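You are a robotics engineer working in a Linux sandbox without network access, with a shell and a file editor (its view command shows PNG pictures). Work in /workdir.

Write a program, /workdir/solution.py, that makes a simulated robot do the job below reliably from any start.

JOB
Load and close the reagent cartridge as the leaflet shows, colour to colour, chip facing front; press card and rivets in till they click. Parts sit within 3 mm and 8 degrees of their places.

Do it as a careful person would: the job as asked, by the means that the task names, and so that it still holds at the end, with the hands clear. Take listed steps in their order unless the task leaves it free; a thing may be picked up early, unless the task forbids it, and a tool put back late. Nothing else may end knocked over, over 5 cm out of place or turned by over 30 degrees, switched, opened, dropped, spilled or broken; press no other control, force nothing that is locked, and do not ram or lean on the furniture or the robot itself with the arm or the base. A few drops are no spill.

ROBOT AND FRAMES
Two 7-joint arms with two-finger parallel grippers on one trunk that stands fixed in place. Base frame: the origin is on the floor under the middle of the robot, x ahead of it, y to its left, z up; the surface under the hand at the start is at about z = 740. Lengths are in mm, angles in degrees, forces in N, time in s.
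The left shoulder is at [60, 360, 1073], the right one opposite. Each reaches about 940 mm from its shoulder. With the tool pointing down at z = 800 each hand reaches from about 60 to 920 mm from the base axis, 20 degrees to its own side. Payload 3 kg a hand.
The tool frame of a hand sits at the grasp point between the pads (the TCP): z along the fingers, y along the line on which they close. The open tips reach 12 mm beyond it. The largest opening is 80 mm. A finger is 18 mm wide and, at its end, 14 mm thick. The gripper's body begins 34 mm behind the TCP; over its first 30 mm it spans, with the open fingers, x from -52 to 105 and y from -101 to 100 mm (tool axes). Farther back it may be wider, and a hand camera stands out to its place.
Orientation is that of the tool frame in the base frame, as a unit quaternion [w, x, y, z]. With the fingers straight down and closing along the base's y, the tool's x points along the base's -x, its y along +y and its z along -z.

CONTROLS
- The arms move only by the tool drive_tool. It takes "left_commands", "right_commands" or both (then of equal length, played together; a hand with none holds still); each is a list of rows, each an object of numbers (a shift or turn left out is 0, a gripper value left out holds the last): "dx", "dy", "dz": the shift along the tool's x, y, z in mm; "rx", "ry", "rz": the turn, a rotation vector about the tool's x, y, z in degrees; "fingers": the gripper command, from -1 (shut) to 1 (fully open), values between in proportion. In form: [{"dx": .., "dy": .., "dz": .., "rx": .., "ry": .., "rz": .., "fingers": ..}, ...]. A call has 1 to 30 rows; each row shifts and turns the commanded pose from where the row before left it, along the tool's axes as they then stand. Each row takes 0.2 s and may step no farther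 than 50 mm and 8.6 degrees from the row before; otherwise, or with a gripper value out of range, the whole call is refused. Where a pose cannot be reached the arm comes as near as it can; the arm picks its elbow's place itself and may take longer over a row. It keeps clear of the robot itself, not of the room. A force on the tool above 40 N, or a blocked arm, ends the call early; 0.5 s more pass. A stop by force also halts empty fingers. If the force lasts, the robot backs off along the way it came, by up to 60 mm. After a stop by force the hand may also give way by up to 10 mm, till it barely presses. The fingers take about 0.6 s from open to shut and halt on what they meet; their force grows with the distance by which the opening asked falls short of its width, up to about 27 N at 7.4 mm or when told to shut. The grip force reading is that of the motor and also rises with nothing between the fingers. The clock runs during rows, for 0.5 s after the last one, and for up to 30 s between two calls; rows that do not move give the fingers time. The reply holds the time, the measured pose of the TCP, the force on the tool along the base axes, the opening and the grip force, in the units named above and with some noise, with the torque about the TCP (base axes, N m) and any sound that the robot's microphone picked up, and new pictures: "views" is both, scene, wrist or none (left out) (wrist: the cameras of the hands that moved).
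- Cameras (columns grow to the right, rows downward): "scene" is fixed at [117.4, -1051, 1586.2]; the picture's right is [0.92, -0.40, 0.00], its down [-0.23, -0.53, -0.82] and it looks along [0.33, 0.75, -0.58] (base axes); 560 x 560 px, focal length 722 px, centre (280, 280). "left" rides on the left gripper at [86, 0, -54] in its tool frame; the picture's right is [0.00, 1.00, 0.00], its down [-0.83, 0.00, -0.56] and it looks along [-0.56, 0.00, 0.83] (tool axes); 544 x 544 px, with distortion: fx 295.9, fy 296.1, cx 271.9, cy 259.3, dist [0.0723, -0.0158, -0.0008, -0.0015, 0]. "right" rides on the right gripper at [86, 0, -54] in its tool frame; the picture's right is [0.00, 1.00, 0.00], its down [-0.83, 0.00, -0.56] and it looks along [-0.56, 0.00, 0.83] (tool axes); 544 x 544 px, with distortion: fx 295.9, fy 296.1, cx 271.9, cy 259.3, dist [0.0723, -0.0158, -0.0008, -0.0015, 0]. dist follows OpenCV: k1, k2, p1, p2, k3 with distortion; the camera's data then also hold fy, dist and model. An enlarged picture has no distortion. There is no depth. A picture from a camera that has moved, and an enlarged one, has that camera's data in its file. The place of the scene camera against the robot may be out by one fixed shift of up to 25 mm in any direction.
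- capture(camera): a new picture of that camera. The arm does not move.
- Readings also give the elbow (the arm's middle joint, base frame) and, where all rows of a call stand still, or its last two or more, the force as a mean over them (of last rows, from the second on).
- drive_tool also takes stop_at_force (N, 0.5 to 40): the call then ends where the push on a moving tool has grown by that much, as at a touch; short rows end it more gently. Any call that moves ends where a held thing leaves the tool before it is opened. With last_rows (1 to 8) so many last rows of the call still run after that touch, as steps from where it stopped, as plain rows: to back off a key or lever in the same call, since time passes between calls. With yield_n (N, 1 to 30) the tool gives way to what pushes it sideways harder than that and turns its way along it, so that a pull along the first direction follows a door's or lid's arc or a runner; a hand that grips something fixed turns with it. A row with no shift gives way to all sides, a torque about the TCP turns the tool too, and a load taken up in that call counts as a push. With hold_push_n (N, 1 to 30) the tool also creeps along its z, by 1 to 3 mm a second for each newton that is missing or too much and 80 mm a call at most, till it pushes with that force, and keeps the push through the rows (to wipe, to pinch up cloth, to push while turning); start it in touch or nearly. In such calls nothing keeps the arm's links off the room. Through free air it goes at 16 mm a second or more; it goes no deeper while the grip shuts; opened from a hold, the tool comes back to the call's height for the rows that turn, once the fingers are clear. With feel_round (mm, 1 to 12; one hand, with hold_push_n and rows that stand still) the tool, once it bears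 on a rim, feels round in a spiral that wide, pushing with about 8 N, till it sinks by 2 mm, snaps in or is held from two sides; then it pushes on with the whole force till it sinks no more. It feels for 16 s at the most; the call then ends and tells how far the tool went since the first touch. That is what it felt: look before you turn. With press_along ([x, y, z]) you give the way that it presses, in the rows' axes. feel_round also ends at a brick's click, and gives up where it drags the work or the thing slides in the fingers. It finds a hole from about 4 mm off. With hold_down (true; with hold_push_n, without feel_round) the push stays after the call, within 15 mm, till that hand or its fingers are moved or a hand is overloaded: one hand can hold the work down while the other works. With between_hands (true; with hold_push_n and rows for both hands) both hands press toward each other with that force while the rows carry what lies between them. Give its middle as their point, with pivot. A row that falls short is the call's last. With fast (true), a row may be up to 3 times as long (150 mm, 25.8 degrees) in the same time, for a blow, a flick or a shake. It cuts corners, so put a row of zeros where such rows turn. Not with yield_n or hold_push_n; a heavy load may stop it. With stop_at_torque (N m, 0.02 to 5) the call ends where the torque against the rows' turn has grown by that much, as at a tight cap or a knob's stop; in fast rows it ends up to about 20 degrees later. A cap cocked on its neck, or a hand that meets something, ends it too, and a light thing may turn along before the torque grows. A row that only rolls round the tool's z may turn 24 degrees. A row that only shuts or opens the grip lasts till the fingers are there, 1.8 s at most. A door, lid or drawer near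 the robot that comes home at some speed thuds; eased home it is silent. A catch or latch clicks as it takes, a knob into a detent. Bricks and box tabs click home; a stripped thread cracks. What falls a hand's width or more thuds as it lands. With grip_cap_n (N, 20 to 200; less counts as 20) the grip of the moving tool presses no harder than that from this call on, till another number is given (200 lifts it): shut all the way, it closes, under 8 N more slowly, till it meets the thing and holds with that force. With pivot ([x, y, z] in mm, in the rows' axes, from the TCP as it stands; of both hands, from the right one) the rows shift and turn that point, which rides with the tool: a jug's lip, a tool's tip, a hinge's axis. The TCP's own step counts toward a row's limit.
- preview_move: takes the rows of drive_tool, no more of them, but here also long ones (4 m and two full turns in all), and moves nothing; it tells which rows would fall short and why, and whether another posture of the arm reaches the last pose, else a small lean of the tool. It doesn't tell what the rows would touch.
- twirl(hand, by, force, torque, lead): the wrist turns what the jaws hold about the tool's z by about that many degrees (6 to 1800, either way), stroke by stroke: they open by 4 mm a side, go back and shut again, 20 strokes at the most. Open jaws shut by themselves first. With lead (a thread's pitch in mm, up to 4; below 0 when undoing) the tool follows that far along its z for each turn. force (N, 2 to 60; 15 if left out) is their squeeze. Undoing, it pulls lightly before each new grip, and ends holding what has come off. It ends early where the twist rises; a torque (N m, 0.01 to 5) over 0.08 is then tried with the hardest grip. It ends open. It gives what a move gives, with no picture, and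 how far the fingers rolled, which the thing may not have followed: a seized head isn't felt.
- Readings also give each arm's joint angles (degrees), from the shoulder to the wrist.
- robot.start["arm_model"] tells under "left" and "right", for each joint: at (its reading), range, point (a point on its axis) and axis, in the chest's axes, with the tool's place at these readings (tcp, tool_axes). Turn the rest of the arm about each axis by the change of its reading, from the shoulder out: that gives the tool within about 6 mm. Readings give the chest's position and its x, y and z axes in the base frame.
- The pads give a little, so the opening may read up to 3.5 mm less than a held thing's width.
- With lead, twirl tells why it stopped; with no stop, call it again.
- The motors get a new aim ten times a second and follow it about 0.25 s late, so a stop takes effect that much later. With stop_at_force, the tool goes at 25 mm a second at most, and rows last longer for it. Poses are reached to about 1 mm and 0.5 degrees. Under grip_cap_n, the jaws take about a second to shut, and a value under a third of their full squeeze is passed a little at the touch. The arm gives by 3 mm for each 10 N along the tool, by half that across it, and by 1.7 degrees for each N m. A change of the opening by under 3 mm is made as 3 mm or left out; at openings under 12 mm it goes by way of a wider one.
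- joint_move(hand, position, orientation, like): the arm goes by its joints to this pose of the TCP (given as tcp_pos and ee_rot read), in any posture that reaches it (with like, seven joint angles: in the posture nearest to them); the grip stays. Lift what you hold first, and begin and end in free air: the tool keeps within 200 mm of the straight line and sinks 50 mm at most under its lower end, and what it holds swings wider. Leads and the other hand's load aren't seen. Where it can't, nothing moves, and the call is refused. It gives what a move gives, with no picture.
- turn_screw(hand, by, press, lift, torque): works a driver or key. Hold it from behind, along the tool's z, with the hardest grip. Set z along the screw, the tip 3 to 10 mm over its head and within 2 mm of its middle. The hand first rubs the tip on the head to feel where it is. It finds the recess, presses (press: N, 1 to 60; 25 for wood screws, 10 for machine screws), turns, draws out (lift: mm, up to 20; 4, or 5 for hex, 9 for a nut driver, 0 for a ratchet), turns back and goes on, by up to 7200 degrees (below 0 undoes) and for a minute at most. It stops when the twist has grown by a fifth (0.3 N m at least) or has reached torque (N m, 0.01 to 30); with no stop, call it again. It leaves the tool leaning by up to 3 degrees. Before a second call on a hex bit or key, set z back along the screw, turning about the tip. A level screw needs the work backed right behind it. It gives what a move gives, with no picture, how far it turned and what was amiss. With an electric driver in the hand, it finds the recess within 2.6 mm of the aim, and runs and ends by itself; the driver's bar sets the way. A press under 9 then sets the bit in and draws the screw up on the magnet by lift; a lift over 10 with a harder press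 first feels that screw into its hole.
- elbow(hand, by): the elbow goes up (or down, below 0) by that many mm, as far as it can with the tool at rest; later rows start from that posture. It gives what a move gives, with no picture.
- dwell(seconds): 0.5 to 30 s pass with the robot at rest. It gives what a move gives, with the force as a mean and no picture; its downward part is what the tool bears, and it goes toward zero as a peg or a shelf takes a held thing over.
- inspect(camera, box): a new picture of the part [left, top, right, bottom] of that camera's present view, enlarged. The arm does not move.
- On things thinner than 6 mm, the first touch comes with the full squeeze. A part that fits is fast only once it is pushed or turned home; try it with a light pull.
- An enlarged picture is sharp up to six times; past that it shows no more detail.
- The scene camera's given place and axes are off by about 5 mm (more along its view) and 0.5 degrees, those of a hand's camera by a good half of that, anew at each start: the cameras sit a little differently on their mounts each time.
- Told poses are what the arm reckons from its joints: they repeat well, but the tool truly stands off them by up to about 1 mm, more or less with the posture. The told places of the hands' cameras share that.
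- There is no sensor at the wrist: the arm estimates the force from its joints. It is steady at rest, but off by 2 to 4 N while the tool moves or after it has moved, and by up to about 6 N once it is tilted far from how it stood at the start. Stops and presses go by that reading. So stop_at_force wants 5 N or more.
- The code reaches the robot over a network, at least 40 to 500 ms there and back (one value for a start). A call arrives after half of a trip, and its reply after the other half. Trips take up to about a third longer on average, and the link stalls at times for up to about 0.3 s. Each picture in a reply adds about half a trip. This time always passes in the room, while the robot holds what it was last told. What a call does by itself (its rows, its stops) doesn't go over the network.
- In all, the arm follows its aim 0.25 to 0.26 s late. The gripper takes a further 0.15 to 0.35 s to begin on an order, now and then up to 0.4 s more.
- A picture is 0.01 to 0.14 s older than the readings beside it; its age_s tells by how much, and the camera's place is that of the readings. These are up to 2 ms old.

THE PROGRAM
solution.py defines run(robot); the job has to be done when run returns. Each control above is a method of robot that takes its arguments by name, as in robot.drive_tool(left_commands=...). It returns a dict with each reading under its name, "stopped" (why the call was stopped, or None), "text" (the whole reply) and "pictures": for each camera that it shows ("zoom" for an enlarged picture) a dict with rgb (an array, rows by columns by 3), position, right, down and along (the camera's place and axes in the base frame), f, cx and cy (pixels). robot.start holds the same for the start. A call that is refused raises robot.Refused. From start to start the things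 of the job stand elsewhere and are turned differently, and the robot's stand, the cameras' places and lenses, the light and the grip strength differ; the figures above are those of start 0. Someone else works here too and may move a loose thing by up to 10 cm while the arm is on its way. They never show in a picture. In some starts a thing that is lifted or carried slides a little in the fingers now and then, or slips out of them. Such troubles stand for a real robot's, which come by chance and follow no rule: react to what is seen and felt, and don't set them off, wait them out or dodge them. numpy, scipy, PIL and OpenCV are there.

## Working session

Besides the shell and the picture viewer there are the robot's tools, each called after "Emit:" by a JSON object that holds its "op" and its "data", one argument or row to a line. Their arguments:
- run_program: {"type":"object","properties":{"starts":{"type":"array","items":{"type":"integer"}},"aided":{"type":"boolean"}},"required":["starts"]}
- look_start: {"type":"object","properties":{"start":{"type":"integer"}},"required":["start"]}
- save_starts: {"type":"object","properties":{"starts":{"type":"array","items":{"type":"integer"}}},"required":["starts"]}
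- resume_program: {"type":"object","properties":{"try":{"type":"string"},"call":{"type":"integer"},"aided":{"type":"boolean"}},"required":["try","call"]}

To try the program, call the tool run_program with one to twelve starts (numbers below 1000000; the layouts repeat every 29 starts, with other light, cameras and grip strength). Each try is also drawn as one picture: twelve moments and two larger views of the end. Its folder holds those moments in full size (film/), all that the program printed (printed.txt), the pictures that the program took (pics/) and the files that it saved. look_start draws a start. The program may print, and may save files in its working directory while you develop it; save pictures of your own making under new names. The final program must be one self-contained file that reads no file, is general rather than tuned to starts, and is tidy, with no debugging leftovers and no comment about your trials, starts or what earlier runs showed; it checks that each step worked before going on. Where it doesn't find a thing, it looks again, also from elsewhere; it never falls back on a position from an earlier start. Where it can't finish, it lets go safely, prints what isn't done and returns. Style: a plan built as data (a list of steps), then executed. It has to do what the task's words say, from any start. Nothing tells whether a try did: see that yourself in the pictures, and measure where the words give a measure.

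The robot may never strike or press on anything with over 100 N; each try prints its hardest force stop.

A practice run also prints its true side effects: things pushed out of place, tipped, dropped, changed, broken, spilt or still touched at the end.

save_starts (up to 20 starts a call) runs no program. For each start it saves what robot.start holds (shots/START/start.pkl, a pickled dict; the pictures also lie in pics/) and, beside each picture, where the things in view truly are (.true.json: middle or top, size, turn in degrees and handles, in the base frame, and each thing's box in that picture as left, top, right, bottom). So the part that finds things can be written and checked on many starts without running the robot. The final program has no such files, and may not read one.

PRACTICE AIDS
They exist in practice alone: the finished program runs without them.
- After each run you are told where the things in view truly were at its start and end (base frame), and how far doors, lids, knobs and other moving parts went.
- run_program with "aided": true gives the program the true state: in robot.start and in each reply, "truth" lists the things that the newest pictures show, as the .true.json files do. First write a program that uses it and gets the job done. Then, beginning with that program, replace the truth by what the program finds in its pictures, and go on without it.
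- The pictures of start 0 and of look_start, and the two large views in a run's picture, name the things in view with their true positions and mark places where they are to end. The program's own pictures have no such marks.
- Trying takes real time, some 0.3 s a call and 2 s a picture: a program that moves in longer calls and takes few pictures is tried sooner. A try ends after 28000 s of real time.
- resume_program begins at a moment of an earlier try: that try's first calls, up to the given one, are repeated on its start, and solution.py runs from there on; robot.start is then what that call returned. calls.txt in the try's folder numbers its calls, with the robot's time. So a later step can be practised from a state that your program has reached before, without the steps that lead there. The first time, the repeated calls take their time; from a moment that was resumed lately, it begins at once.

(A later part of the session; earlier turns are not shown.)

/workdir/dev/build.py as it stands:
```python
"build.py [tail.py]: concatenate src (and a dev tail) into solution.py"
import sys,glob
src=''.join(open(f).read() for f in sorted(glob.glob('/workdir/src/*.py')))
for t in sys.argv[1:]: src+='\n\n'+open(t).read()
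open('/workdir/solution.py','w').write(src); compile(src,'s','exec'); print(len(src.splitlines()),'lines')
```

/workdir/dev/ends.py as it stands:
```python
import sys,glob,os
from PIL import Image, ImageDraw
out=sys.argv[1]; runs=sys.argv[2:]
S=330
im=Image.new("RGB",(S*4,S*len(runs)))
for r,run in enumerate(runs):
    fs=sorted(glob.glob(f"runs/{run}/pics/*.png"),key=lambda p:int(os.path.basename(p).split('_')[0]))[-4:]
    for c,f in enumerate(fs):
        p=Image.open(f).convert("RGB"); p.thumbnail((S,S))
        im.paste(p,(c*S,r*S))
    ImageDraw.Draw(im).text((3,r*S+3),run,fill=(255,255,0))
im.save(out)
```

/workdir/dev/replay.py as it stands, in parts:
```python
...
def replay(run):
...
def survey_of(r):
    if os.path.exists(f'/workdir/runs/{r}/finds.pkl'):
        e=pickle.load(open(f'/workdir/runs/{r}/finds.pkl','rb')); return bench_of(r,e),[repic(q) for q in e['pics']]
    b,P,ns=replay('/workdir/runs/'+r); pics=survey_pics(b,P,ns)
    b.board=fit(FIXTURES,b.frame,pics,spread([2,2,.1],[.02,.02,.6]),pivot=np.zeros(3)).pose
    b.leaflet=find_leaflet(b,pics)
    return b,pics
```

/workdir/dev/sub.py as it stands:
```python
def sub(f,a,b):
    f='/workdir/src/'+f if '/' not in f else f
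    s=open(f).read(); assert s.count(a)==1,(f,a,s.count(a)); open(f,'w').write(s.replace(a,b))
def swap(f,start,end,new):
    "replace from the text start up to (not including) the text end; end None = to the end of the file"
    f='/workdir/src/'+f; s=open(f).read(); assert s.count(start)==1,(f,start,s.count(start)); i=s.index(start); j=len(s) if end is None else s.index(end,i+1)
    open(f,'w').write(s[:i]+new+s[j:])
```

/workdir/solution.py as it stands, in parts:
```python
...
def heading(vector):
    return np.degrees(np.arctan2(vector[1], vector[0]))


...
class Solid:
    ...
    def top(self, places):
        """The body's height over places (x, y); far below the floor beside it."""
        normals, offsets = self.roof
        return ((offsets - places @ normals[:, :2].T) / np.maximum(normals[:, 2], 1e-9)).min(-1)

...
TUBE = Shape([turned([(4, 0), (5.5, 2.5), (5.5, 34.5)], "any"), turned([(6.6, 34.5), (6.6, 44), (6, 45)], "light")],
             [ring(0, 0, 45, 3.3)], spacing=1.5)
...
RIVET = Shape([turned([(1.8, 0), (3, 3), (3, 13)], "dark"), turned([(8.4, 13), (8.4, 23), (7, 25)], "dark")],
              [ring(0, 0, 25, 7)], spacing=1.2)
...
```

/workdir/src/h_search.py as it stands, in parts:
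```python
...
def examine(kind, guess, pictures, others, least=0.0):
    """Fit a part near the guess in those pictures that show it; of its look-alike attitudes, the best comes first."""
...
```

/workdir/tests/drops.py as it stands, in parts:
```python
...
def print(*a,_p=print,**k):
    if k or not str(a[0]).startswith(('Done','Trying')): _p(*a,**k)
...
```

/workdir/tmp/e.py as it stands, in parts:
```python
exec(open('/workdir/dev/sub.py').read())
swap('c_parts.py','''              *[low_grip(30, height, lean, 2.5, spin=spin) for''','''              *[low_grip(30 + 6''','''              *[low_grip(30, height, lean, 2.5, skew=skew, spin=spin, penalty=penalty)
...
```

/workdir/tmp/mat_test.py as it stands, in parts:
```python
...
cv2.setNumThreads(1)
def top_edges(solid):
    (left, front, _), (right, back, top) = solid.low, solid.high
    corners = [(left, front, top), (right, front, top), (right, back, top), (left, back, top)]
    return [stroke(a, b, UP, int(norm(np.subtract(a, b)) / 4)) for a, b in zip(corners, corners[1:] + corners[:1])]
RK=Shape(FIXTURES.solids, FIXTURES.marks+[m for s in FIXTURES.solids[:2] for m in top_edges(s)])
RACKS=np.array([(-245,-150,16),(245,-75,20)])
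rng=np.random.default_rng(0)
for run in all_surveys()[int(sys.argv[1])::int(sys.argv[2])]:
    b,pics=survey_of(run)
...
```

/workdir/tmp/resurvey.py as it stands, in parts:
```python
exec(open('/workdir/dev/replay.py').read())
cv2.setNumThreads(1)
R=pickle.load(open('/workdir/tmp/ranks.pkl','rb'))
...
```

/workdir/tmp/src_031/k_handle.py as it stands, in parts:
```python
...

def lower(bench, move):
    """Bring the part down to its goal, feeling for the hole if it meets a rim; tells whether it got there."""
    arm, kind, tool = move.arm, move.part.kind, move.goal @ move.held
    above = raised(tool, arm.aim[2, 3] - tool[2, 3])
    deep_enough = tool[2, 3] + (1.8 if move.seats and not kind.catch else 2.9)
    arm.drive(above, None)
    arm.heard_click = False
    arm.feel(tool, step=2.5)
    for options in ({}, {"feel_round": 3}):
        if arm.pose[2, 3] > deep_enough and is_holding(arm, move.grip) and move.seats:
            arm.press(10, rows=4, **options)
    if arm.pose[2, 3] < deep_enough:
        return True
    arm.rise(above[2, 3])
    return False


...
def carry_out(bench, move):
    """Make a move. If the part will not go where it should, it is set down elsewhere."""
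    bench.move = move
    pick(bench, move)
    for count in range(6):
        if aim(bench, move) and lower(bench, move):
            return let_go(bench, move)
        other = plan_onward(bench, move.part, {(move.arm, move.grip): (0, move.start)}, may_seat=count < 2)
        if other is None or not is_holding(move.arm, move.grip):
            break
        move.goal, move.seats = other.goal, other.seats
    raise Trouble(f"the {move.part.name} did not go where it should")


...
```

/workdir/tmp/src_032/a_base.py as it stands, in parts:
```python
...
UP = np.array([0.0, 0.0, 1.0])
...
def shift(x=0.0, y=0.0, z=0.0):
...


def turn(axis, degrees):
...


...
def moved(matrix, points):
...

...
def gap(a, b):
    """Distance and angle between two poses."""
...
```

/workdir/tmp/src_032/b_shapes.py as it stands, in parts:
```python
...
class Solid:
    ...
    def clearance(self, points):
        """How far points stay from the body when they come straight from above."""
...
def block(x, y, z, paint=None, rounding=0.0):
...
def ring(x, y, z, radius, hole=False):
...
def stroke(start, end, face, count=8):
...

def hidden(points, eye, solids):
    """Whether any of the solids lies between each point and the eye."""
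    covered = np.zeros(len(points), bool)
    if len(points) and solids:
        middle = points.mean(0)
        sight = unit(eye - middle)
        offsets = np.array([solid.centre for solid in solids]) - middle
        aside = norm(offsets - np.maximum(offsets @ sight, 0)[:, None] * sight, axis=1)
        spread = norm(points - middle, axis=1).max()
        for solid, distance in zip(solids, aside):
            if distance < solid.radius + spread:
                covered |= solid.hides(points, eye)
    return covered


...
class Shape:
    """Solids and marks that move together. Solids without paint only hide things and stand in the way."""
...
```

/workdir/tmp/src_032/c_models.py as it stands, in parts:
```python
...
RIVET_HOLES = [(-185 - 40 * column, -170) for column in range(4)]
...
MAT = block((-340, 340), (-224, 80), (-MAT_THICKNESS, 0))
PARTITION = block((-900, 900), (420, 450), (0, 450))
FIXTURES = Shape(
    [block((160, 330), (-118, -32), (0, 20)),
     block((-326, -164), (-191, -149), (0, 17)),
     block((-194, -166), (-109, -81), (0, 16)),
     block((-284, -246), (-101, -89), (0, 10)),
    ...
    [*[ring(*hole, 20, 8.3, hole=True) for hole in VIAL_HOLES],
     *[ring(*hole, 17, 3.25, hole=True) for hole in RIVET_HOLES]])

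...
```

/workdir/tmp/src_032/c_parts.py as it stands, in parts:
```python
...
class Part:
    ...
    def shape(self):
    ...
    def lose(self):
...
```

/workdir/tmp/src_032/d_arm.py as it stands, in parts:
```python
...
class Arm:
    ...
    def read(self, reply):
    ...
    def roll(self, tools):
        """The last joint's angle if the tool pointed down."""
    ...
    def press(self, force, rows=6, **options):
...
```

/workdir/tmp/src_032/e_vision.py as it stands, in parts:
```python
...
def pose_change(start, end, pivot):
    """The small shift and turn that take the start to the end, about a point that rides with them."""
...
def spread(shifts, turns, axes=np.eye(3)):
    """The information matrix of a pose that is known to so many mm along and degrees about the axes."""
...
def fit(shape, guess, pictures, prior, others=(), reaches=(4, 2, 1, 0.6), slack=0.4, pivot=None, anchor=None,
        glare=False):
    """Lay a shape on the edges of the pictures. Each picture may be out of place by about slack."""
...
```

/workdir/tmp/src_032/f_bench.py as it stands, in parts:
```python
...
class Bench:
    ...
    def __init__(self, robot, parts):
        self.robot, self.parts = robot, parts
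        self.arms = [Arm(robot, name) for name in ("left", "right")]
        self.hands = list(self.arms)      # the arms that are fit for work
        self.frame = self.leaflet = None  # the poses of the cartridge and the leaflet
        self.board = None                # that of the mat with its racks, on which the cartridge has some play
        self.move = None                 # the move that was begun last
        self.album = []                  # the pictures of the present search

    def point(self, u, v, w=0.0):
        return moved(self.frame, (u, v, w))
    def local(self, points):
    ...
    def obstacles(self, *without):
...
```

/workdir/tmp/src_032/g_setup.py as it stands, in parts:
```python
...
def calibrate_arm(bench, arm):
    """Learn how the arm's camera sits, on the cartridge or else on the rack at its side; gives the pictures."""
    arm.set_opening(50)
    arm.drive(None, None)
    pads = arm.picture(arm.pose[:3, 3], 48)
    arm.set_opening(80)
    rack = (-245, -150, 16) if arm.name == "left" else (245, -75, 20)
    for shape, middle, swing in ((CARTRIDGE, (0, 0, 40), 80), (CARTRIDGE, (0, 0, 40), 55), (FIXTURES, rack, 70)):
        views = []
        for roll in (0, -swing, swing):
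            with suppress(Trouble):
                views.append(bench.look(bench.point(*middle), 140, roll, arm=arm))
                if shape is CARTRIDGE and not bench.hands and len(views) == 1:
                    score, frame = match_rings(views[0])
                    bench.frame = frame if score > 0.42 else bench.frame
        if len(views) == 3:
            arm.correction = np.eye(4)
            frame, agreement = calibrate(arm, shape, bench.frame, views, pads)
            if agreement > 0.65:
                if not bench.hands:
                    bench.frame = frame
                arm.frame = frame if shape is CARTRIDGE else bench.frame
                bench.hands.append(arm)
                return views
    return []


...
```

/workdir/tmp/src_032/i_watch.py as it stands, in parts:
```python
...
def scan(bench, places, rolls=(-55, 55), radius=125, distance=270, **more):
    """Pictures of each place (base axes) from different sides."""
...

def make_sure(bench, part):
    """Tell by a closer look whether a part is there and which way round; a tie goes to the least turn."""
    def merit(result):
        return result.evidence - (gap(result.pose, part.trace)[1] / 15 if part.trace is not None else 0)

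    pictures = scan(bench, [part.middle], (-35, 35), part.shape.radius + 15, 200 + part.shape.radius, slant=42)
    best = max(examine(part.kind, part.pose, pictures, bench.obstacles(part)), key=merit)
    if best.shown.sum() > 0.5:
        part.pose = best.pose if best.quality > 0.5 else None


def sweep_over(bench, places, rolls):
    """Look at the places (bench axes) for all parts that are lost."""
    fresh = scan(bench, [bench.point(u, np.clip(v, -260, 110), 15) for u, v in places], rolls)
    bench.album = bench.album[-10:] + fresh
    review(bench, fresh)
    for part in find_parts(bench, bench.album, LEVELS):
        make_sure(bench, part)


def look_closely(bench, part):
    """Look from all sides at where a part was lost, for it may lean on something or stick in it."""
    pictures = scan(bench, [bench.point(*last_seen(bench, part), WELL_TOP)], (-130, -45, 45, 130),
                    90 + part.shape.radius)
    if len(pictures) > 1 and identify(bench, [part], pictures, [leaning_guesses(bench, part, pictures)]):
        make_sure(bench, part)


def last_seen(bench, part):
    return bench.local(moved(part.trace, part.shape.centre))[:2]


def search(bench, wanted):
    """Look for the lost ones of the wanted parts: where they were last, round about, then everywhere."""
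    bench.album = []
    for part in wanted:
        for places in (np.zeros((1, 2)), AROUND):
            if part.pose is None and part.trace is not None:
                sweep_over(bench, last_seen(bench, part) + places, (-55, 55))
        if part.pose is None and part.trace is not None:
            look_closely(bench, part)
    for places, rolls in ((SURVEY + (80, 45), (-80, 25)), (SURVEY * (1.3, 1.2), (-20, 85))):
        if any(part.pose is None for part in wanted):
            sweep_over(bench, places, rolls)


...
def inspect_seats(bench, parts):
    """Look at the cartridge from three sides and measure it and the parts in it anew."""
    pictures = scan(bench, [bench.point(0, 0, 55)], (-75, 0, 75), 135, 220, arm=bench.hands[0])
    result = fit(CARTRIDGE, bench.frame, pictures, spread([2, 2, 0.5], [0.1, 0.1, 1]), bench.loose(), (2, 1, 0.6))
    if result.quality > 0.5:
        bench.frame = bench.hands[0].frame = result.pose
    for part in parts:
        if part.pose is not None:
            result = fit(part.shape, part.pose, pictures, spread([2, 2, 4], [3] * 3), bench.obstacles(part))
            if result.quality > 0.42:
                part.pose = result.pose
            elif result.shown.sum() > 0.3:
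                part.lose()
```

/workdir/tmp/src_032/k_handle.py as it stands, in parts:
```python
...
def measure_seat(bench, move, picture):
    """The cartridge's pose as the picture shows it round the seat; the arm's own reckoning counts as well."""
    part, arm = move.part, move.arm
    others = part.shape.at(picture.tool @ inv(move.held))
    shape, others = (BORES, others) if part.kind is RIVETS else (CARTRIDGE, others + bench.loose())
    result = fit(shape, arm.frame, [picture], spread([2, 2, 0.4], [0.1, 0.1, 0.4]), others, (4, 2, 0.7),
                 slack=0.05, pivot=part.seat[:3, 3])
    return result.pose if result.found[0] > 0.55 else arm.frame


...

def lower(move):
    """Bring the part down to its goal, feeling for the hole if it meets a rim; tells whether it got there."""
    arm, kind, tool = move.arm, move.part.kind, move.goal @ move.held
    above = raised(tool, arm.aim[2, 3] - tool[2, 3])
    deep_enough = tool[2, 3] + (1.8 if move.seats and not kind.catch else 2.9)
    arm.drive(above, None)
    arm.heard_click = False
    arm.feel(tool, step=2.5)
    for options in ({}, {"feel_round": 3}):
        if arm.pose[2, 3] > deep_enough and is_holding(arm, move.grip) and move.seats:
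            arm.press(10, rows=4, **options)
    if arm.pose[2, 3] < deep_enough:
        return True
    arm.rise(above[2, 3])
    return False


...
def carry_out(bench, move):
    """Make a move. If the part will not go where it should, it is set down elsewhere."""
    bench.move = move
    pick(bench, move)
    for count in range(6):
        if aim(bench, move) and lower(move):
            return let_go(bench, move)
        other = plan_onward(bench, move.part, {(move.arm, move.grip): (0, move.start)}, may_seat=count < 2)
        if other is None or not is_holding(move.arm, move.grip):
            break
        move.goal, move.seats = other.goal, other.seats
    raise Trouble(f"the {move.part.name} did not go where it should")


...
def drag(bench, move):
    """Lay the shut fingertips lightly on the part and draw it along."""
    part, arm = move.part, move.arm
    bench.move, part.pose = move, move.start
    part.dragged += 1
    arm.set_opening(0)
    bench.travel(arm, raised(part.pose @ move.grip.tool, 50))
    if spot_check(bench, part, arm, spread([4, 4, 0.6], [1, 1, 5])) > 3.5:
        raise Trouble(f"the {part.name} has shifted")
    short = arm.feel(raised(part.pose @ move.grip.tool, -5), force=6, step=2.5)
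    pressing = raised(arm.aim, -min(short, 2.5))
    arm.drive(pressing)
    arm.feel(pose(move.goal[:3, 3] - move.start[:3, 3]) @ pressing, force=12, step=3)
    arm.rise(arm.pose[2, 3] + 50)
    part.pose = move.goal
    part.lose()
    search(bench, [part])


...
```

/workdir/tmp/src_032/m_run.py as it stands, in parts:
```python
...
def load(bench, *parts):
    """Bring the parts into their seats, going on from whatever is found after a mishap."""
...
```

```bash
cd /workdir && cat > tmp/edit1.py <<'E'
exec(open('/workdir/dev/sub.py').read())
sub('b_shapes.py','''def hidden(points, eye, solids):''','''def top_edges(solid):
    """The lines round the top of a block."""
    (left, front, _), (right, back, top) = solid.low, solid.high
    corners = np.array([(left, front, top), (right, front, top), (right, back, top), (left, back, top)])
    return [stroke(a, b, UP, int(norm(a - b) / 4)) for a, b in zip(corners, np.roll(corners, 1, axis=0))]


def hidden(points, eye, solids):''')
sub('c_models.py','''FIXTURES = Shape(
    [block((160, 330), (-118, -32), (0, 20)),
     block((-326, -164), (-191, -149), (0, 17)),
''','''RACKS = {"left": block((-326, -164), (-191, -149), (0, 17)), "right": block((160, 330), (-118, -32), (0, 20))}
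FIXTURES = Shape(
    [*RACKS.values(),
''')
sub('c_models.py','''     *[ring(*hole, 17, 3.25, hole=True) for hole in RIVET_HOLES]])''','''     *[ring(*hole, 17, 3.25, hole=True) for hole in RIVET_HOLES],
     *[edge for rack in RACKS.values() for edge in top_edges(rack)]])''')
sub('g_setup.py','''    rack = (-245, -150, 16) if arm.name == "left" else (245, -75, 20)
''','''    rack = RACKS[arm.name].centre
''')
sub('f_bench.py','''        self.board = None                # that of the mat with its racks, on which the cartridge has some play
        self.move = None                 # the move that was begun last
        self.album = []                  # the pictures of the present search
''','''        self.board = None                 # that of the mat with its racks, on which the cartridge has some play
        self.move = None                  # the move that was begun last
        self.jolted_by = None             # the part whose handling may have shoved the mat since it was measured
        self.album = []                   # the pictures of the present search
''')
swap('i_watch.py','def make_sure','def sweep_over','''def make_sure(bench, part):
    """Tell by a closer look whether a part is there and which way round; a tie goes to the least turn."""
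    def merit(result):
        return result.evidence - (gap(result.pose, part.trace)[1] / 15 if part.trace is not None else 0)

    guess, middle = part.pose, part.middle
    for rolls in ((-35, 35), (125, -125)):
        pictures = scan(bench, [middle], rolls, part.shape.radius + 15, 200 + part.shape.radius, slant=42)
        best = max(examine(part.kind, guess, pictures, bench.obstacles(part)), key=merit)
        if best.shown.sum() > 0.5:
            part.pose = best.pose if best.quality > 0.5 else None
            if part.pose is not None:
                break


def follow_mat(bench):
    """The mat lies loose. If its racks show that it has been shoved, what is on it has gone along."""
    measured, bench.jolted_by = bench.jolted_by, None
    middles = np.array([rack.centre for rack in RACKS.values()])
    pictures, loose = scan(bench, moved(bench.board, middles)), bench.loose()
    starts = (bench.board @ shift(u, v) @ turn("z", yaw)
              for u, v, yaw in itertools.product(range(-10, 11, 5), range(-10, 11, 5), (-1.3, 0, 1.3)))
    best = max((fit(FIXTURES, start, pictures, spread([4, 4, 0.1], [0.02, 0.02, 1]), loose, (6, 3, 1.5, 0.7),
                    pivot=np.zeros(3)) for start in starts), key=lambda result: result.quality)
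    shoved = norm(moved(best.pose, middles) - moved(bench.board, middles), axis=1).max()
    if len(pictures) > 2 and best.quality > 0.58 and shoved > 1.2:
        change = best.pose @ inv(bench.board)
        for part in bench.parts:
            if part.pose is not None and part is not measured and MAT.clearance(bench.local(part.middle) - 200 * UP) < 0:
                part.pose = change @ part.pose
        for arm in bench.hands:
            arm.frame = change @ arm.frame
        bench.frame, bench.board = change @ bench.frame, best.pose


''')
sub('i_watch.py','''    bench.album = []
    for part in wanted:''','''    if bench.jolted_by:
        follow_mat(bench)
    bench.album = []
    for part in wanted:''')
sub('i_watch.py','''    """Look at the cartridge from three sides and measure it and the parts in it anew."""
''','''    """Look at the cartridge from three sides and measure it and the parts in it anew."""
    follow_mat(bench)
''')
sub('k_handle.py','def lower(move):','def lower(bench, move):')
sub('k_handle.py','''            arm.press(10, rows=4, **options)
''','''            arm.press(10, rows=4, **options)
            bench.jolted_by = move.part if options else bench.jolted_by
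''')
sub('k_handle.py','and lower(move):','and lower(bench, move):')
sub('k_handle.py','''    part, arm = move.part, move.arm
    part.mishaps.append((arm, move.grip))
''','''    part, arm = move.part, move.arm
    part.mishaps.append((arm, move.grip))
    bench.jolted_by = part
''')
sub('k_handle.py','''    part.pose = move.goal
    part.lose()
''','''    part.pose, bench.jolted_by = move.goal, part
    part.lose()
''')
E
python3 tmp/edit1.py; grep -n "bench.move" src/*.py; cat tmp/resurvey.log | tail -n +13; python3 - <<'E'
import json,glob,numpy as np
for n in range(29):
    T={}
    for f in glob.glob(f'/workdir/shots/{n}/pics/*.true.json'):
        d=json.load(open(f)); d=d.get('things',d) if isinstance(d,dict) else d
        for t in d: T[t['name']]=t
    c=[t for k,t in T.items() if 'cartridge' in k and 'cover' not in k]
    print(n,[(t['name'],t.get('centre'),t.get('turn')) for t in c][:1])
E
```

```text
src/k_handle.py:142:    bench.move = move
src/k_handle.py:156:    move, bench.move = bench.move, None
src/k_handle.py:176:    bench.move, part.pose = move, move.start
src/k_handle.py:200:    bench.move, arm = move, move.arm
026_start27 21 [] missing [] doubt ['back left rivet'] ['back right rivet']
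0 []
1 []
2 []
3 []
4 []
5 []
6 []
7 []
8 []
9 []
10 []
11 []
12 []
13 []
14 []
15 []
16 []
17 []
18 []
19 []
20 []
21 []
22 []
23 []
24 []
25 []
26 []
27 []
28 []
```

```bash
cd /workdir && head -c 600 runs/033_start1010/calls.txt; for d in runs/03[23]_*; do echo $d $(grep -c 'hold_push_n.: 10\|hold_push_n=10' $d/calls.txt) $(grep -c feel_round $d/calls.txt) $(wc -l < $d/calls.txt); done; grep hold_push runs/033_start1010/calls.txt | cut -c1-200 | head -5; sleep 500; cat tmp/resurvey.log | tail -n +14
```

```text
1 2.9 s drive_tool
2 3.8 s drive_tool
3 3.9 s inspect
4 5.1 s drive_tool
5 9.9 s drive_tool
6 13.3 s drive_tool
7 13.4 s inspect
8 17.9 s drive_tool
9 17.9 s inspect
10 24.0 s drive_tool
11 24.1 s inspect
12 26.9 s drive_tool
13 27.9 s drive_tool
14 27.9 s inspect
15 29.1 s drive_tool
16 35.0 s drive_tool
17 41.2 s drive_tool
18 41.2 s inspect
19 45.1 s drive_tool
20 45.2 s inspect
21 51.3 s drive_tool
22 51.3 s inspect
23 57.2 s drive_tool
24 57.2 s inspect
25 61.9 s drive_tool
26 62.0 s inspect
27 64.7 s drive_tool
28 64.7 s inspect
29 69.4 s drive_tool
30 69.5 s inspect
31 72.3 s drive_toolruns/032_start1000 0 0 547
runs/032_start1001 0 0 425
runs/032_start1002 0 0 462
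runs/032_start1003 0 0 502
runs/032_start1004 0 0 484
runs/032_start1005 0 0 451
runs/033_start1006 0 0 492
runs/033_start1007 0 0 458
runs/033_start1008 0 0 458
runs/033_start1009 0 0 495
runs/033_start1010 0 0 565
runs/033_start1011 0 0 458
029_start30 27 [] missing [] doubt [] ['back right rivet']
030_start31 21 [] missing [] doubt [] []
029_start33 21 [] missing [] doubt [] []
027_start34 23 [] missing [] doubt ['cream tank'] ['cream tank']
026_start36 23 [] missing [] doubt ['back left rivet', 'front right rivet', 'back right rivet'] ['back left rivet', 'front right rivet', 'back right rivet']
029_start37 22 [] missing [] doubt ['chip card', 'front right rivet'] ['chip card', 'front right rivet']
028_start38 23 [] missing [] doubt ['back left rivet'] ['back left rivet']
028_start39 22 [] missing [] doubt [] []
030_start40 17 [] missing [] doubt [] []
030_start41 19 [] missing [] doubt [] []
029_start43 33 [] missing [] doubt ['library tube'] ['library tube']
027_start45 30 [] missing [] doubt [] []
030_start48 26 [] missing [] doubt ['back right rivet'] ['back right rivet']
028_start52 24 [] missing [] doubt ['back left rivet'] ['back left rivet']
027_start57 24 [] missing [] doubt [] []
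030_start61 26 [] missing [] doubt [] []
027_start65 24 [] missing [] doubt ['front right rivet'] ['front right rivet']
030_start66 23 [] missing [] doubt ['front right rivet'] ['front right rivet']
031_start70 40 [] missing [] doubt ['front right rivet'] ['back right rivet']
031_start77 28 [] missing [] doubt ['cream tank', 'back left rivet'] ['cream tank', 'back right rivet']
029_start86 24 [] missing [] doubt [] []
```

```bash
cd /workdir && python3 - <<'E'
exec(open('/workdir/dev/sub.py').read())
sub('k_handle.py',"bench.jolted_by = move.part if options else bench.jolted_by","bench.jolted_by = move.part")
E
for i in $(seq 56); do pgrep -f resurvey.py >/dev/null || break; [ $(wc -l < tmp/resurvey.log) -ge 50 ] && break; sleep 10; done; tail -n +35 tmp/resurvey.log; grep -h "rivet" runs/029_start19/*.txt | head
```

```text
031_start90 28 [] missing [] doubt [] []
031_start94 26 [] missing [] doubt ['front right rivet'] ['back right rivet']
031_start103 29 [] missing [] doubt ['back right rivet'] ['back right rivet']
031_start115 24 [] missing [] doubt [] []
032_start1000 29 [] missing [] doubt [] []
032_start1001 24 [] missing [] doubt ['back right rivet'] ['back right rivet']
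032_start1002 35 [] missing [] doubt [] []
032_start1003 37 [] missing [] doubt ['back right rivet'] ['back right rivet']
032_start1004 31 [] missing [] doubt ['front left rivet'] ['back right rivet']
032_start1005 25 [] missing [] doubt [] []
033_start1006 16 [] missing [] doubt [] []
033_start1007 22 [] missing [] doubt ['back right rivet'] ['back right rivet']
033_start1008 20 [] missing [] doubt [] []
033_start1009 17 [] missing [] doubt [] []
033_start1010 19 [] missing [] doubt [] []
033_start1011 27 [] missing [] doubt ['back right rivet'] ['back right rivet']
  75 find_parts 24 pics; [('back right rivet', 'None')] doubt ['front right rivet']
 130 find_parts 24 pics; [('back right rivet', 'None')] doubt []
 181 find_parts 34 pics; [('back right rivet', 'None')] doubt []
 195 find_parts 2 pics; [('teal tank', '[-53.2   7.6  63.5] t89.7'), ('back right rivet', 'None')] doubt []
 228 find_parts 2 pics; [('black tank', '[-67.5  26.7  49.9] t91.1'), ('back right rivet', 'None')] doubt []
 248 find_parts 2 pics; [('black tank', '[399.1  59.6  -8.9] t0.3'), ('back right rivet', 'None')] doubt []
 294 find_parts 2 pics; [('red vial', '[ 43.3 -65.    0.3] t0.1'), ('back right rivet', 'None')] doubt []
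 413 find_parts 2 pics; [('brown vial', '[ 98.4 -39.7  35.1] t0.2'), ('back right rivet', 'None')] doubt []
 442 find_parts 2 pics; [('chip card', '[-42.6 -78.    2.3] t83.7'), ('back right rivet', 'None')] doubt ['chip card']
 460 find_parts 2 pics; [('library tube', '[-144.3  -66.4    0.2] t0.1'), ('back right rivet', 'None')] doubt []
```

```bash
cd /workdir && grep -h -o "rivet', '\[-3[0-9][0-9][^]]*\]" runs/029_start19/printed.txt runs/030_start48/printed.txt runs/031_start77/printed.txt | sort | uniq | head; OMP_NUM_THREADS=1 python3 - <<'E'
exec(open('/workdir/dev/replay.py').read())
R={r[0]:r for r in pickle.load(open('/workdir/tmp/ranks.pkl','rb'))}
for run in ('029_start19','030_start48','031_start77'):
    b,pics=survey_of(run); print(run,[b.local(moved(M,RIVET.centre)).round() for M in R[run][2][-4:] if M is not None])
b,pics=survey_of('032_start1004'); M=R['032_start1004'][2][12]; print(b.parts[12].name,moved(M,TUBE.centre),b.local(moved(M,TUBE.centre)),M[2,2],R['032_start1004'][3][12])
for n in (18,1004):
  for f in glob.glob(f'/workdir/shots/{n}/pics/*.true.json'):
    d=json.load(open(f)); d=d.get('things',d) if isinstance(d,dict) else d
    print(n,[t for t in d if 'tube' in t['name']])
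E
python3 dev/build.py; awk 'length>120' solution.py; python3 -m pyflakes solution.py 2>&1 | head; diff tmp/solution_032.py solution.py
```

```text
029_start19 [array([-215., -203.,    9.]), array([-184., -222.,    9.]), array([-397., -108.,    0.])]
030_start48 [array([-214., -203.,    7.]), array([-184., -222.,    8.]), array([-396., -108.,    0.]), array([-371.,  -42.,   -1.])]
031_start77 [array([-215., -203.,    9.]), array([-184., -222.,    9.]), array([-396., -108.,    1.]), array([-372.,  -43.,    1.])]
library tube [623.71 166.41 770.99] [-187.44  -62.7    22.88] 0.9999872924075792 0.6323732700836416
18 [{'name': 'white pooled library tube', 'centre': [623.0, 166.0, 770.0], 'size': [13.0, 13.0, 45.0], 'yaw': 80.0, 'tilt': 0, 'foot_top_z': [748.0, 793.0], 'box': [225, 257, 232, 280]}]
18 [{'name': 'white pooled library tube', 'centre': [623.0, 166.0, 770.0], 'size': [13.0, 13.0, 45.0], 'yaw': 80.0, 'tilt': 0, 'foot_top_z': [748.0, 793.0]}]
18 [{'name': 'white pooled library tube', 'centre': [623.0, 166.0, 770.0], 'size': [13.0, 13.0, 45.0], 'yaw': 80.0, 'tilt': 0, 'foot_top_z': [748.0, 793.0], 'box': [251, 183, 261, 204]}]
1004 [{'name': 'white pooled library tube', 'centre': [623.0, 166.0, 770.0], 'size': [13.0, 13.0, 45.0], 'yaw': 80.0, 'tilt': 0, 'foot_top_z': [748.0, 793.0], 'box': [162, 162, 172, 177]}]
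1004 [{'name': 'white pooled library tube', 'centre': [623.0, 166.0, 770.0], 'size': [13.0, 13.0, 45.0], 'yaw': 80.0, 'tilt': 0, 'foot_top_z': [748.0, 793.0], 'box': [543, 257, 557, 273]}]
1004 [{'name': 'white pooled library tube', 'centre': [623.0, 166.0, 770.0], 'size': [13.0, 13.0, 45.0], 'yaw': 80.0, 'tilt': 0, 'foot_top_z': [748.0, 793.0], 'box': [251, 202, 262, 225]}]
2318 lines
            if part.pose is not None and part is not measured and MAT.clearance(bench.local(part.middle) - 200 * UP) < 0:
python3.13: No module named pyflakes
206a207,213
> def top_edges(solid):
>     """The lines round the top of a block."""
>     (left, front, _), (right, back, top) = solid.low, solid.high
>     corners = np.array([(left, front, top), (right, front, top), (right, back, top), (left, back, top)])
>     return [stroke(a, b, UP, int(norm(a - b) / 4)) for a, b in zip(corners, np.roll(corners, 1, axis=0))]
> 
> 
305a313
> RACKS = {"left": block((-326, -164), (-191, -149), (0, 17)), "right": block((160, 330), (-118, -32), (0, 20))}
307,308c315
<     [block((160, 330), (-118, -32), (0, 20)),
<      block((-326, -164), (-191, -149), (0, 17)),
---
>     [*RACKS.values(),
314c321,322
<      *[ring(*hole, 17, 3.25, hole=True) for hole in RIVET_HOLES]])
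---
>      *[ring(*hole, 17, 3.25, hole=True) for hole in RIVET_HOLES],
>      *[edge for rack in RACKS.values() for edge in top_edges(rack)]])
989,991c997,1000
<         self.board = None                # that of the mat with its racks, on which the cartridge has some play
<         self.move = None                 # the move that was begun last
<         self.album = []                  # the pictures of the present search
---
>         self.board = None                 # that of the mat with its racks, on which the cartridge has some play
>         self.move = None                  # the move that was begun last
>         self.jolted_by = None             # the part whose handling may have shoved the mat since it was measured
>         self.album = []                   # the pictures of the present search
1220c1229
<     rack = (-245, -150, 16) if arm.name == "left" else (245, -75, 20)
---
>     rack = RACKS[arm.name].centre
1255a1265,1267
> FAINT = 0.47     # the least share of its outline by which a thing counts as sighted, to be made sure of from near by
> 
> 
1312a1325,1330
>     def score_near(self, shape, matrix):
>         """How well the shape's outline meets edges with the shape at about that pose."""
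>         local, steps = inv(self.plane) @ matrix, np.arange(-2, 3)
>         x, y = local[:2, 3]
>         return self.scores(self.layers, shape, shift(-x, -y) @ local, x + steps, y + steps).max()
> 
1436a1455,1466
> def resting_peaks(bench, kind, attitudes, edges, solids):
>     """The peaks of an edge map that have the part's colours and lie on something that can bear it; the best first."""
>     shape, eye = kind.shape, edges.picture.eye
>     for score, guess in peaks([edges], shape, attitudes, kind.step)[:20]:
>         middle = moved(guess, shape.centre)
>         step = bench.floor(middle, solids) - edges.plane[2, 3]
>         if abs(step) < 10 and painted_right(shape, paints(shape, guess, [edges.picture], [])):
>             guess = pose((eye - middle) * step / (eye[2] - middle[2])) @ guess
>             if overlap(shape, guess, solids) <= 0.3:
>                 yield score, guess
> 
> 
1438,1440c1468,1469
<     """Poses near which an edge map shows a part in that attitude, on something that can bear it; the best first."""
<     shape, solids = kind.shape, bench.obstacles()
<     attitudes, found = headings(kind, rest), []
---
>     """Poses near which a part may rest in that attitude; first those that lead in a picture and show in another."""
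>     shape, solids, attitudes, found = kind.shape, bench.obstacles(), headings(kind, rest), []
1442,1443c1471,1472
<         eye, level = edges.picture.eye, edges.plane[2, 3]
<         for score, guess in peaks([edges], shape, attitudes, kind.step)[:20]:
---
>         peers = [other for other in maps if other is not edges and abs(other.plane[2, 3] - edges.plane[2, 3]) < 1]
>         for rank, (score, guess) in enumerate(resting_peaks(bench, kind, attitudes, edges, solids)):
1445,1448c1474,1476
<             step = bench.floor(middle, solids) - level
<             if abs(step) < 10 and painted_right(shape, paints(shape, guess, [edges.picture], [])):
<                 found.append((score, pose((eye - middle) * step / (eye[2] - middle[2])) @ guess))
<     return [guess for _, guess in best_first(found) if overlap(shape, guess, solids) <= 0.3]
---
>             support = [other.score_near(shape, guess) for other in peers if other.picture.shows(middle)]
>             found.append((score + max(support, default=0.25) - 0.03 * rank, guess))
>     return [guess for _, guess in best_first(found)]
1462a1491,1497
> def has_room(bench, shape, matrix):
>     """Whether a part can be at that pose: it may be inside nothing but a fixture that it sticks out of."""
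>     top = moved(matrix, shape.corners)[:, 2].max()
>     closed = [solid for solid in bench.furniture() if not bench.frame[2, 3] + 2 < solid.high[2] < top + 3]
>     return overlap(shape, raised(matrix, 1), closed + bench.loose()) < 0.2
> 
> 
1487c1522
<             if best.quality > 0.5 and best.shown.sum() > 0.6 and (best.shown > 0.15).sum() > 1:
---
>             if best.quality > FAINT and best.shown.sum() > 0.6 and (best.shown > 0.15).sum() > 1:
1489c1524
<                 if painted_right(shape, colours) and overlap(shape, best.pose, loose) < 0.2:
---
>                 if painted_right(shape, colours) and has_room(bench, shape, best.pose):
1491c1526
<             if len(tried) >= 10 + 5 * len(missing):
---
>             if len(tried) >= 18 + 5 * len(missing):
1506c1541
<             if mismatch < 7 and fits[0].quality - 0.03 * mismatch > 0.5:
---
>             if mismatch < 7 and fits[0].quality - 0.03 * mismatch > FAINT:
1562,1565c1597,1624
<     pictures = scan(bench, [part.middle], (-35, 35), part.shape.radius + 15, 200 + part.shape.radius, slant=42)
<     best = max(examine(part.kind, part.pose, pictures, bench.obstacles(part)), key=merit)
<     if best.shown.sum() > 0.5:
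<         part.pose = best.pose if best.quality > 0.5 else None
---
>     guess, middle = part.pose, part.middle
>     for rolls in ((-35, 35), (125, -125)):
>         pictures = scan(bench, [middle], rolls, part.shape.radius + 15, 200 + part.shape.radius, slant=42)
>         best = max(examine(part.kind, guess, pictures, bench.obstacles(part)), key=merit)
>         if best.shown.sum() > 0.5:
>             part.pose = best.pose if best.quality > 0.5 else None
>             if part.pose is not None:
>                 break
> 
> 
> def follow_mat(bench):
>     """The mat lies loose. If its racks show that it has been shoved, what is on it has gone along."""
>     measured, bench.jolted_by = bench.jolted_by, None
>     middles = np.array([rack.centre for rack in RACKS.values()])
>     pictures, loose = scan(bench, moved(bench.board, middles)), bench.loose()
>     starts = (bench.board @ shift(u, v) @ turn("z", yaw)
>               for u, v, yaw in itertools.product(range(-10, 11, 5), range(-10, 11, 5), (-1.3, 0, 1.3)))
>     best = max((fit(FIXTURES, start, pictures, spread([4, 4, 0.1], [0.02, 0.02, 1]), loose, (6, 3, 1.5, 0.7),
>                     pivot=np.zeros(3)) for start in starts), key=lambda result: result.quality)
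>     shoved = norm(moved(best.pose, middles) - moved(bench.board, middles), axis=1).max()
>     if len(pictures) > 2 and best.quality > 0.58 and shoved > 1.2:
>         change = best.pose @ inv(bench.board)
>         for part in bench.parts:
>             if part.pose is not None and part is not measured and MAT.clearance(bench.local(part.middle) - 200 * UP) < 0:
>                 part.pose = change @ part.pose
>         for arm in bench.hands:
>             arm.frame = change @ arm.frame
>         bench.frame, bench.board = change @ bench.frame, best.pose
1590a1650,1651
>     if bench.jolted_by:
>         follow_mat(bench)
1629a1691
>     follow_mat(bench)
2036c2098
< def lower(move):
---
> def lower(bench, move):
2046a2109
>             bench.jolted_by = move.part
2083c2146
<         if aim(bench, move) and lower(move):
---
>         if aim(bench, move) and lower(bench, move):
2098a2162
>     bench.jolted_by = part
2124c2188
<     part.pose = move.goal
---
>     part.pose, bench.jolted_by = move.goal, part
```

```bash
cd /workdir && python3 - <<'E'
exec(open('/workdir/dev/sub.py').read())
sub('i_watch.py','''            if part.pose is not None and part is not measured and MAT.clearance(bench.local(part.middle) - 200 * UP) < 0:
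''','''            if part.pose is not None and part is not measured and MAT.top(bench.local(part.middle)[:2]) > -1:
''')
E
cat > tests/mat.py <<'E'


_follow = follow_mat
def follow_mat(bench):
    before, why, best = bench.board, bench.jolted_by, [0, None]
    global fit
    plain = fit
    def fit(shape, *a, **k):
        r = plain(shape, *a, **k)
        if r.quality > best[0]: best[:] = r.quality, r
        return r
    try: _follow(bench)
    finally: fit = plain
    d = inv(before) @ best[1].pose
    print("MAT", why and why.name, round(best[0], 2), best[1].found.round(2), d[:2, 3].round(1), round(heading(d[:3, 0]), 2), "applied" if bench.board is not before else "")
E
python3 dev/build.py tests/mat.py; awk 'length>120' solution.py | wc -l; OMP_NUM_THREADS=1 python3 - <<'E'
exec(open('/workdir/dev/lib.py').read())
print([MAT.top(np.array(p,float)) for p in ((0,0),(339,-220),(342,0),(0,82))])
E
```

```text
2335 lines
1
[np.float64(0.0), np.float64(0.0), np.float64(-1999999999.9999998), np.float64(-1999999999.9999998)]
```

Emit:
{"op": "run_program", "data": {
  "starts": [1010,1004]
}}

```text
start 1010: the program ran to its end; ended at 1198 s after 551 calls; force stops 0; side effects: none; picture: runs/036_start1010/film.png
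truly, at the start (base frame, mm): red reagent vial middle [693.0, -407.0, 748.0], turned 179.0 degrees; orange reagent vial middle [680.0, -256.0, 775.0], turned 15.0 degrees; yellow reagent vial middle [735.0, -253.0, 775.0], turned -51.0 degrees; green reagent vial middle [569.0, -431.0, 767.0], turned -19.0 degrees; blue reagent vial middle [764.0, -213.0, 775.0], turned -13.0 degrees; purple reagent vial middle [630.0, -444.0, 767.0], turned -75.0 degrees; pink reagent vial middle [687.0, -301.0, 775.0], turned -18.0 degrees; brown reagent vial middle [647.0, -262.0, 777.0], turned -87.0 degrees; teal buffer tank middle [679.0, 204.0, 775.0], turned -87.0 degrees; black buffer tank middle [682.0, 144.0, 775.0], turned -87.0 degrees; cream buffer tank middle [661.0, 359.0, 767.0], turned 125.0 degrees; white pooled library tube middle [620.0, 152.0, 770.0], turned -99.0 degrees; cartridge cover middle [549.0, -42.0, 760.0], turned -87.0 degrees; green chip card middle [583.0, 225.0, 766.0], turned -87.0 degrees; push rivet middle [531.0, 344.0, 749.0], turned 151.0 degrees; push rivet middle [580.0, 278.0, 756.0], turned 20.0 degrees
truly, at the end (base frame, mm): red reagent vial middle [717.0, -46.0, 780.0], turned -107.0 degrees; orange reagent vial middle [719.0, -74.0, 780.0], turned -76.0 degrees; yellow reagent vial middle [720.0, -102.0, 780.0], turned -156.0 degrees; green reagent vial middle [721.0, -129.0, 780.0], turned 29.0 degrees; blue reagent vial middle [663.0, -48.0, 780.0], turned -70.0 degrees; purple reagent vial middle [665.0, -77.0, 780.0], turned 141.0 degrees; pink reagent vial middle [666.0, -105.0, 780.0], turned 137.0 degrees; brown reagent vial middle [667.0, -133.0, 780.0], turned -11.0 degrees; teal buffer tank middle [699.0, 59.0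, 780.0], turned -87.0 degrees; black buffer tank middle [700.0, 25.0, 780.0], turned -88.0 degrees; cream buffer tank middle [702.0, -9.0, 780.0], turned 93.0 degrees; white pooled library tube middle [649.0, 50.0, 785.0], turned 137.0 degrees; cartridge cover middle [689.0, -35.0, 821.0], turned -87.0 degrees; green chip card middle [649.0, 5.0, 786.0], turned -87.0 degrees; push rivet middle [668.0, -158.0, 813.0], turned -27.0 degrees; push rivet middle [643.0, 83.0, 813.0], turned 123.0 degrees
Done: find the cartridge.
Done: find the parts.
Done: clear the space behind the cartridge.
MAT black tank 0.85 [0.92 0.89 0.89 0.9 ] [-1.  -1.8] 0.22 applied
Done: load the tanks.
Done: load the back row of vials.
Done: load the front row of vials.
MAT chip card 0.86 [0.92 0.89 0.9  0.92] [0. 0.] -0.01 
Done: press in the card and load the tube.
MAT None 0.85 [0.84 0.89 0.88 0.93] [-0.  -0.1] -0.01 
Done: check the load.
Done: put on the cover.
MAT back left rivet 0.85 [0.81 0.9  0.89 0.93] [-0.1 -0. ] -0.0 
MAT back left rivet 0.84 [0.82 0.88 0.9  0.91] [-0.2 -0.1] 0.03 
Done: press in the rivets.
MAT None 0.87 [0.93 0.89 0.9  0.93] [-0.2  0.1] -0.01 
Done: check the cover and the rivets.
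Done: take the hands away.

start 1004: the program ran to its end; ended at 1074 s after 464 calls; force stops 0; side effects: none; picture: runs/036_start1004/film.png
truly, at the start (base frame, mm): red reagent vial middle [565.0, -423.0, 767.0], turned 176.0 degrees; orange reagent vial middle [751.0, -180.0, 775.0], turned -179.0 degrees; yellow reagent vial middle [654.0, -227.0, 775.0], turned -2.0 degrees; green reagent vial middle [650.0, -387.0, 767.0], turned -7.0 degrees; blue reagent vial middle [687.0, -245.0, 775.0], turned 93.0 degrees; purple reagent vial middle [526.0, -415.0, 767.0], turned -22.0 degrees; pink reagent vial middle [505.0, -380.0, 767.0], turned 176.0 degrees; brown reagent vial middle [616.0, -245.0, 777.0], turned -92.0 degrees; teal buffer tank middle [632.0, 392.0, 767.0], turned 14.0 degrees; black buffer tank middle [681.0, 207.0, 775.0], turned 24.0 degrees; cream buffer tank middle [689.0, 303.0, 775.0], turned 7.0 degrees; white pooled library tube middle [623.0, 166.0, 770.0], turned 80.0 degrees; cartridge cover middle [522.0, -26.0, 760.0], turned 82.0 degrees; green chip card middle [595.0, 245.0, 766.0], turned -92.0 degrees; push rivet middle [751.0, 250.0, 756.0], turned 160.0 degrees; push rivet middle [547.0, 354.0, 749.0], turned -137.0 degrees
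truly, at the end (base frame, mm): red reagent vial middle [706.0, -36.0, 780.0], turned -133.0 degrees; orange reagent vial middle [705.0, -64.0, 780.0], turned -166.0 degrees; yellow reagent vial middle [704.0, -92.0, 780.0], turned 98.0 degrees; green reagent vial middle [703.0, -120.0, 780.0], turned -2.0 degrees; blue reagent vial middle [653.0, -34.0, 780.0], turned 89.0 degrees; purple reagent vial middle [652.0, -62.0, 780.0], turned 136.0 degrees; pink reagent vial middle [650.0, -90.0, 780.0], turned 173.0 degrees; brown reagent vial middle [649.0, -118.0, 780.0], turned 11.0 degrees; teal buffer tank middle [698.0, 70.0, 780.0], turned -92.0 degrees; black buffer tank middle [696.0, 37.0, 780.0], turned 88.0 degrees; cream buffer tank middle [695.0, 3.0, 780.0], turned -92.0 degrees; white pooled library tube middle [647.0, 66.0, 785.0], turned -170.0 degrees; cartridge cover middle [680.0, -23.0, 821.0], turned -92.0 degrees; green chip card middle [644.0, 20.0, 786.0], turned -92.0 degrees; push rivet middle [725.0, 96.0, 813.0], turned 85.0 degrees; push rivet middle [703.0, -145.0, 813.0], turned 174.0 degrees
Done: find the cartridge.
Done: find the parts.
Done: clear the space behind the cartridge.
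Done: load the tanks.
MAT yellow vial 0.82 [0.85 0.82 0.88 0.88] [ 0.4 -0. ] -0.01 
Done: load the back row of vials.
Done: load the front row of vials.
Done: press in the card and load the tube.
MAT None 0.84 [0.87 0.82 0.9  0.91] [ 0.5 -0. ] 0.0 
Done: check the load.
Done: put on the cover.
MAT back right rivet 0.83 [0.86 0.81 0.9  0.9 ] [0.4 0.1] 0.01 
Done: press in the rivets.
MAT None 0.83 [0.85 0.82 0.89 0.91] [0.4 0.1] -0.03 
Done: check the cover and the rivets.
Done: take the hands away.
```

```bash
cd /workdir && python3 dev/build.py && awk 'length>120' solution.py | wc -l && grep -n "MAT\"\|truth\|pickle\|open(" solution.py; cp solution.py tmp/solution_037.py; mkdir -p tmp/src_037 && cp src/*.py tmp/src_037/; python3 - <<'E'
import ast,re,collections
s=open('/workdir/solution.py').read(); t=ast.parse(s)
words=collections.Counter(re.findall(r'[A-Za-z_]\w*',s))
names=set()
for n in ast.walk(t):
    if isinstance(n,(ast.FunctionDef,ast.ClassDef)): names.add(n.name)
    elif isinstance(n,ast.Name) and isinstance(n.ctx,ast.Store): names.add(n.id)
    elif isinstance(n,ast.alias): names.add(n.asname or n.name)
    elif isinstance(n,ast.arg): names.add(n.arg)
print('used once:',[n for n in names if words[n]<2])
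print('anchor',[l for l in s.splitlines() if 'anchor' in l])
E
head -30 solution.py; python3 dev/ends.py tmp/ends_a.png runs/036_start1010 runs/036_start1004 || cat dev/ends.py; pgrep -af python | head
```

```text
2318 lines
0
used once: ['run']
anchor ['def fit(shape, guess, pictures, prior, others=(), reaches=(4, 2, 1, 0.6), slack=0.4, pivot=None, anchor=None,', '    anchor = guess if anchor is None else anchor', '        pull = -information @ np.r_[pose_change(anchor, current, pivot), drifts.ravel()]']
"""Load and close the reagent cartridge.

Lengths are in mm, angles in degrees unless a name says otherwise, poses are 4 x 4 matrices.
"""
import itertools
from contextlib import contextmanager, suppress
from dataclasses import dataclass, field
from functools import cache, cached_property

import cv2
import numpy as np
from numpy.linalg import inv, norm
from scipy.optimize import linear_sum_assignment, linprog
from scipy.spatial.transform import Rotation


class Trouble(Exception):
    """A step did not work out; the text says what was seen or felt."""


# ---------------------------------------------------------------- poses

UP = np.array([0.0, 0.0, 1.0])


def pose(position=(0, 0, 0), axes=np.eye(3)):
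    matrix = np.eye(4)
    matrix[:3, :3], matrix[:3, 3] = axes, position
    return matrix
```

View /workdir/tmp/ends_a.png

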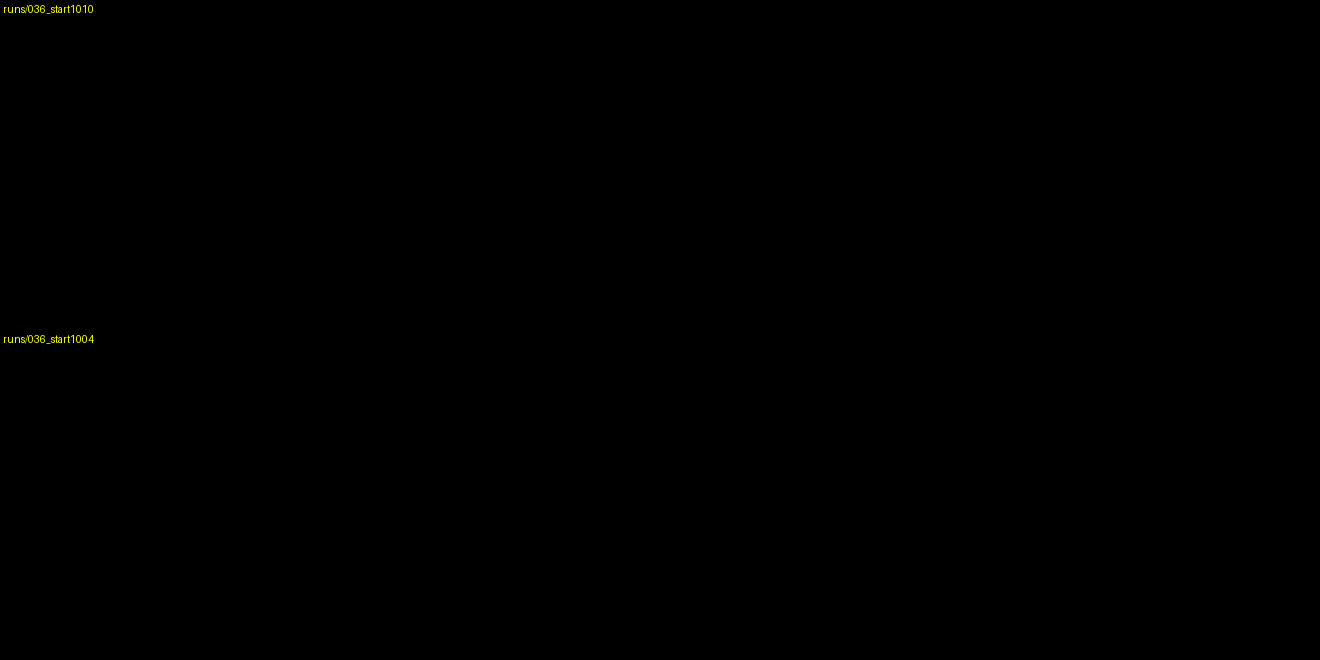

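```bash
cd /workdir && cat dev/ends.py && python3 - <<'E'
exec(open('/workdir/dev/sub.py').read())
sub('e_vision.py','''slack=0.4, pivot=None, anchor=None,
        glare=False):''','''slack=0.4, pivot=None, glare=False):''')
sub('e_vision.py','''    anchor = guess if anchor is None else anchor
''','')
sub('e_vision.py','pose_change(anchor, current, pivot)','pose_change(guess, current, pivot)')
E
python3 dev/build.py && awk 'length>120' solution.py | wc -l; grep -c anchor solution.py; python3 -c "import solution"; cp solution.py tmp/solution_037.py; cp src/*.py tmp/src_037/; python3 dev/ends.py tmp/ends_a.png 036_start1010 036_start1004
```

```text
import sys,glob,os
from PIL import Image, ImageDraw
out=sys.argv[1]; runs=sys.argv[2:]
S=330
im=Image.new("RGB",(S*4,S*len(runs)))
for r,run in enumerate(runs):
    fs=sorted(glob.glob(f"runs/{run}/pics/*.png"),key=lambda p:int(os.path.basename(p).split('_')[0]))[-4:]
    for c,f in enumerate(fs):
        p=Image.open(f).convert("RGB"); p.thumbnail((S,S))
        im.paste(p,(c*S,r*S))
    ImageDraw.Draw(im).text((3,r*S+3),run,fill=(255,255,0))
im.save(out)
2316 lines
0
0
```

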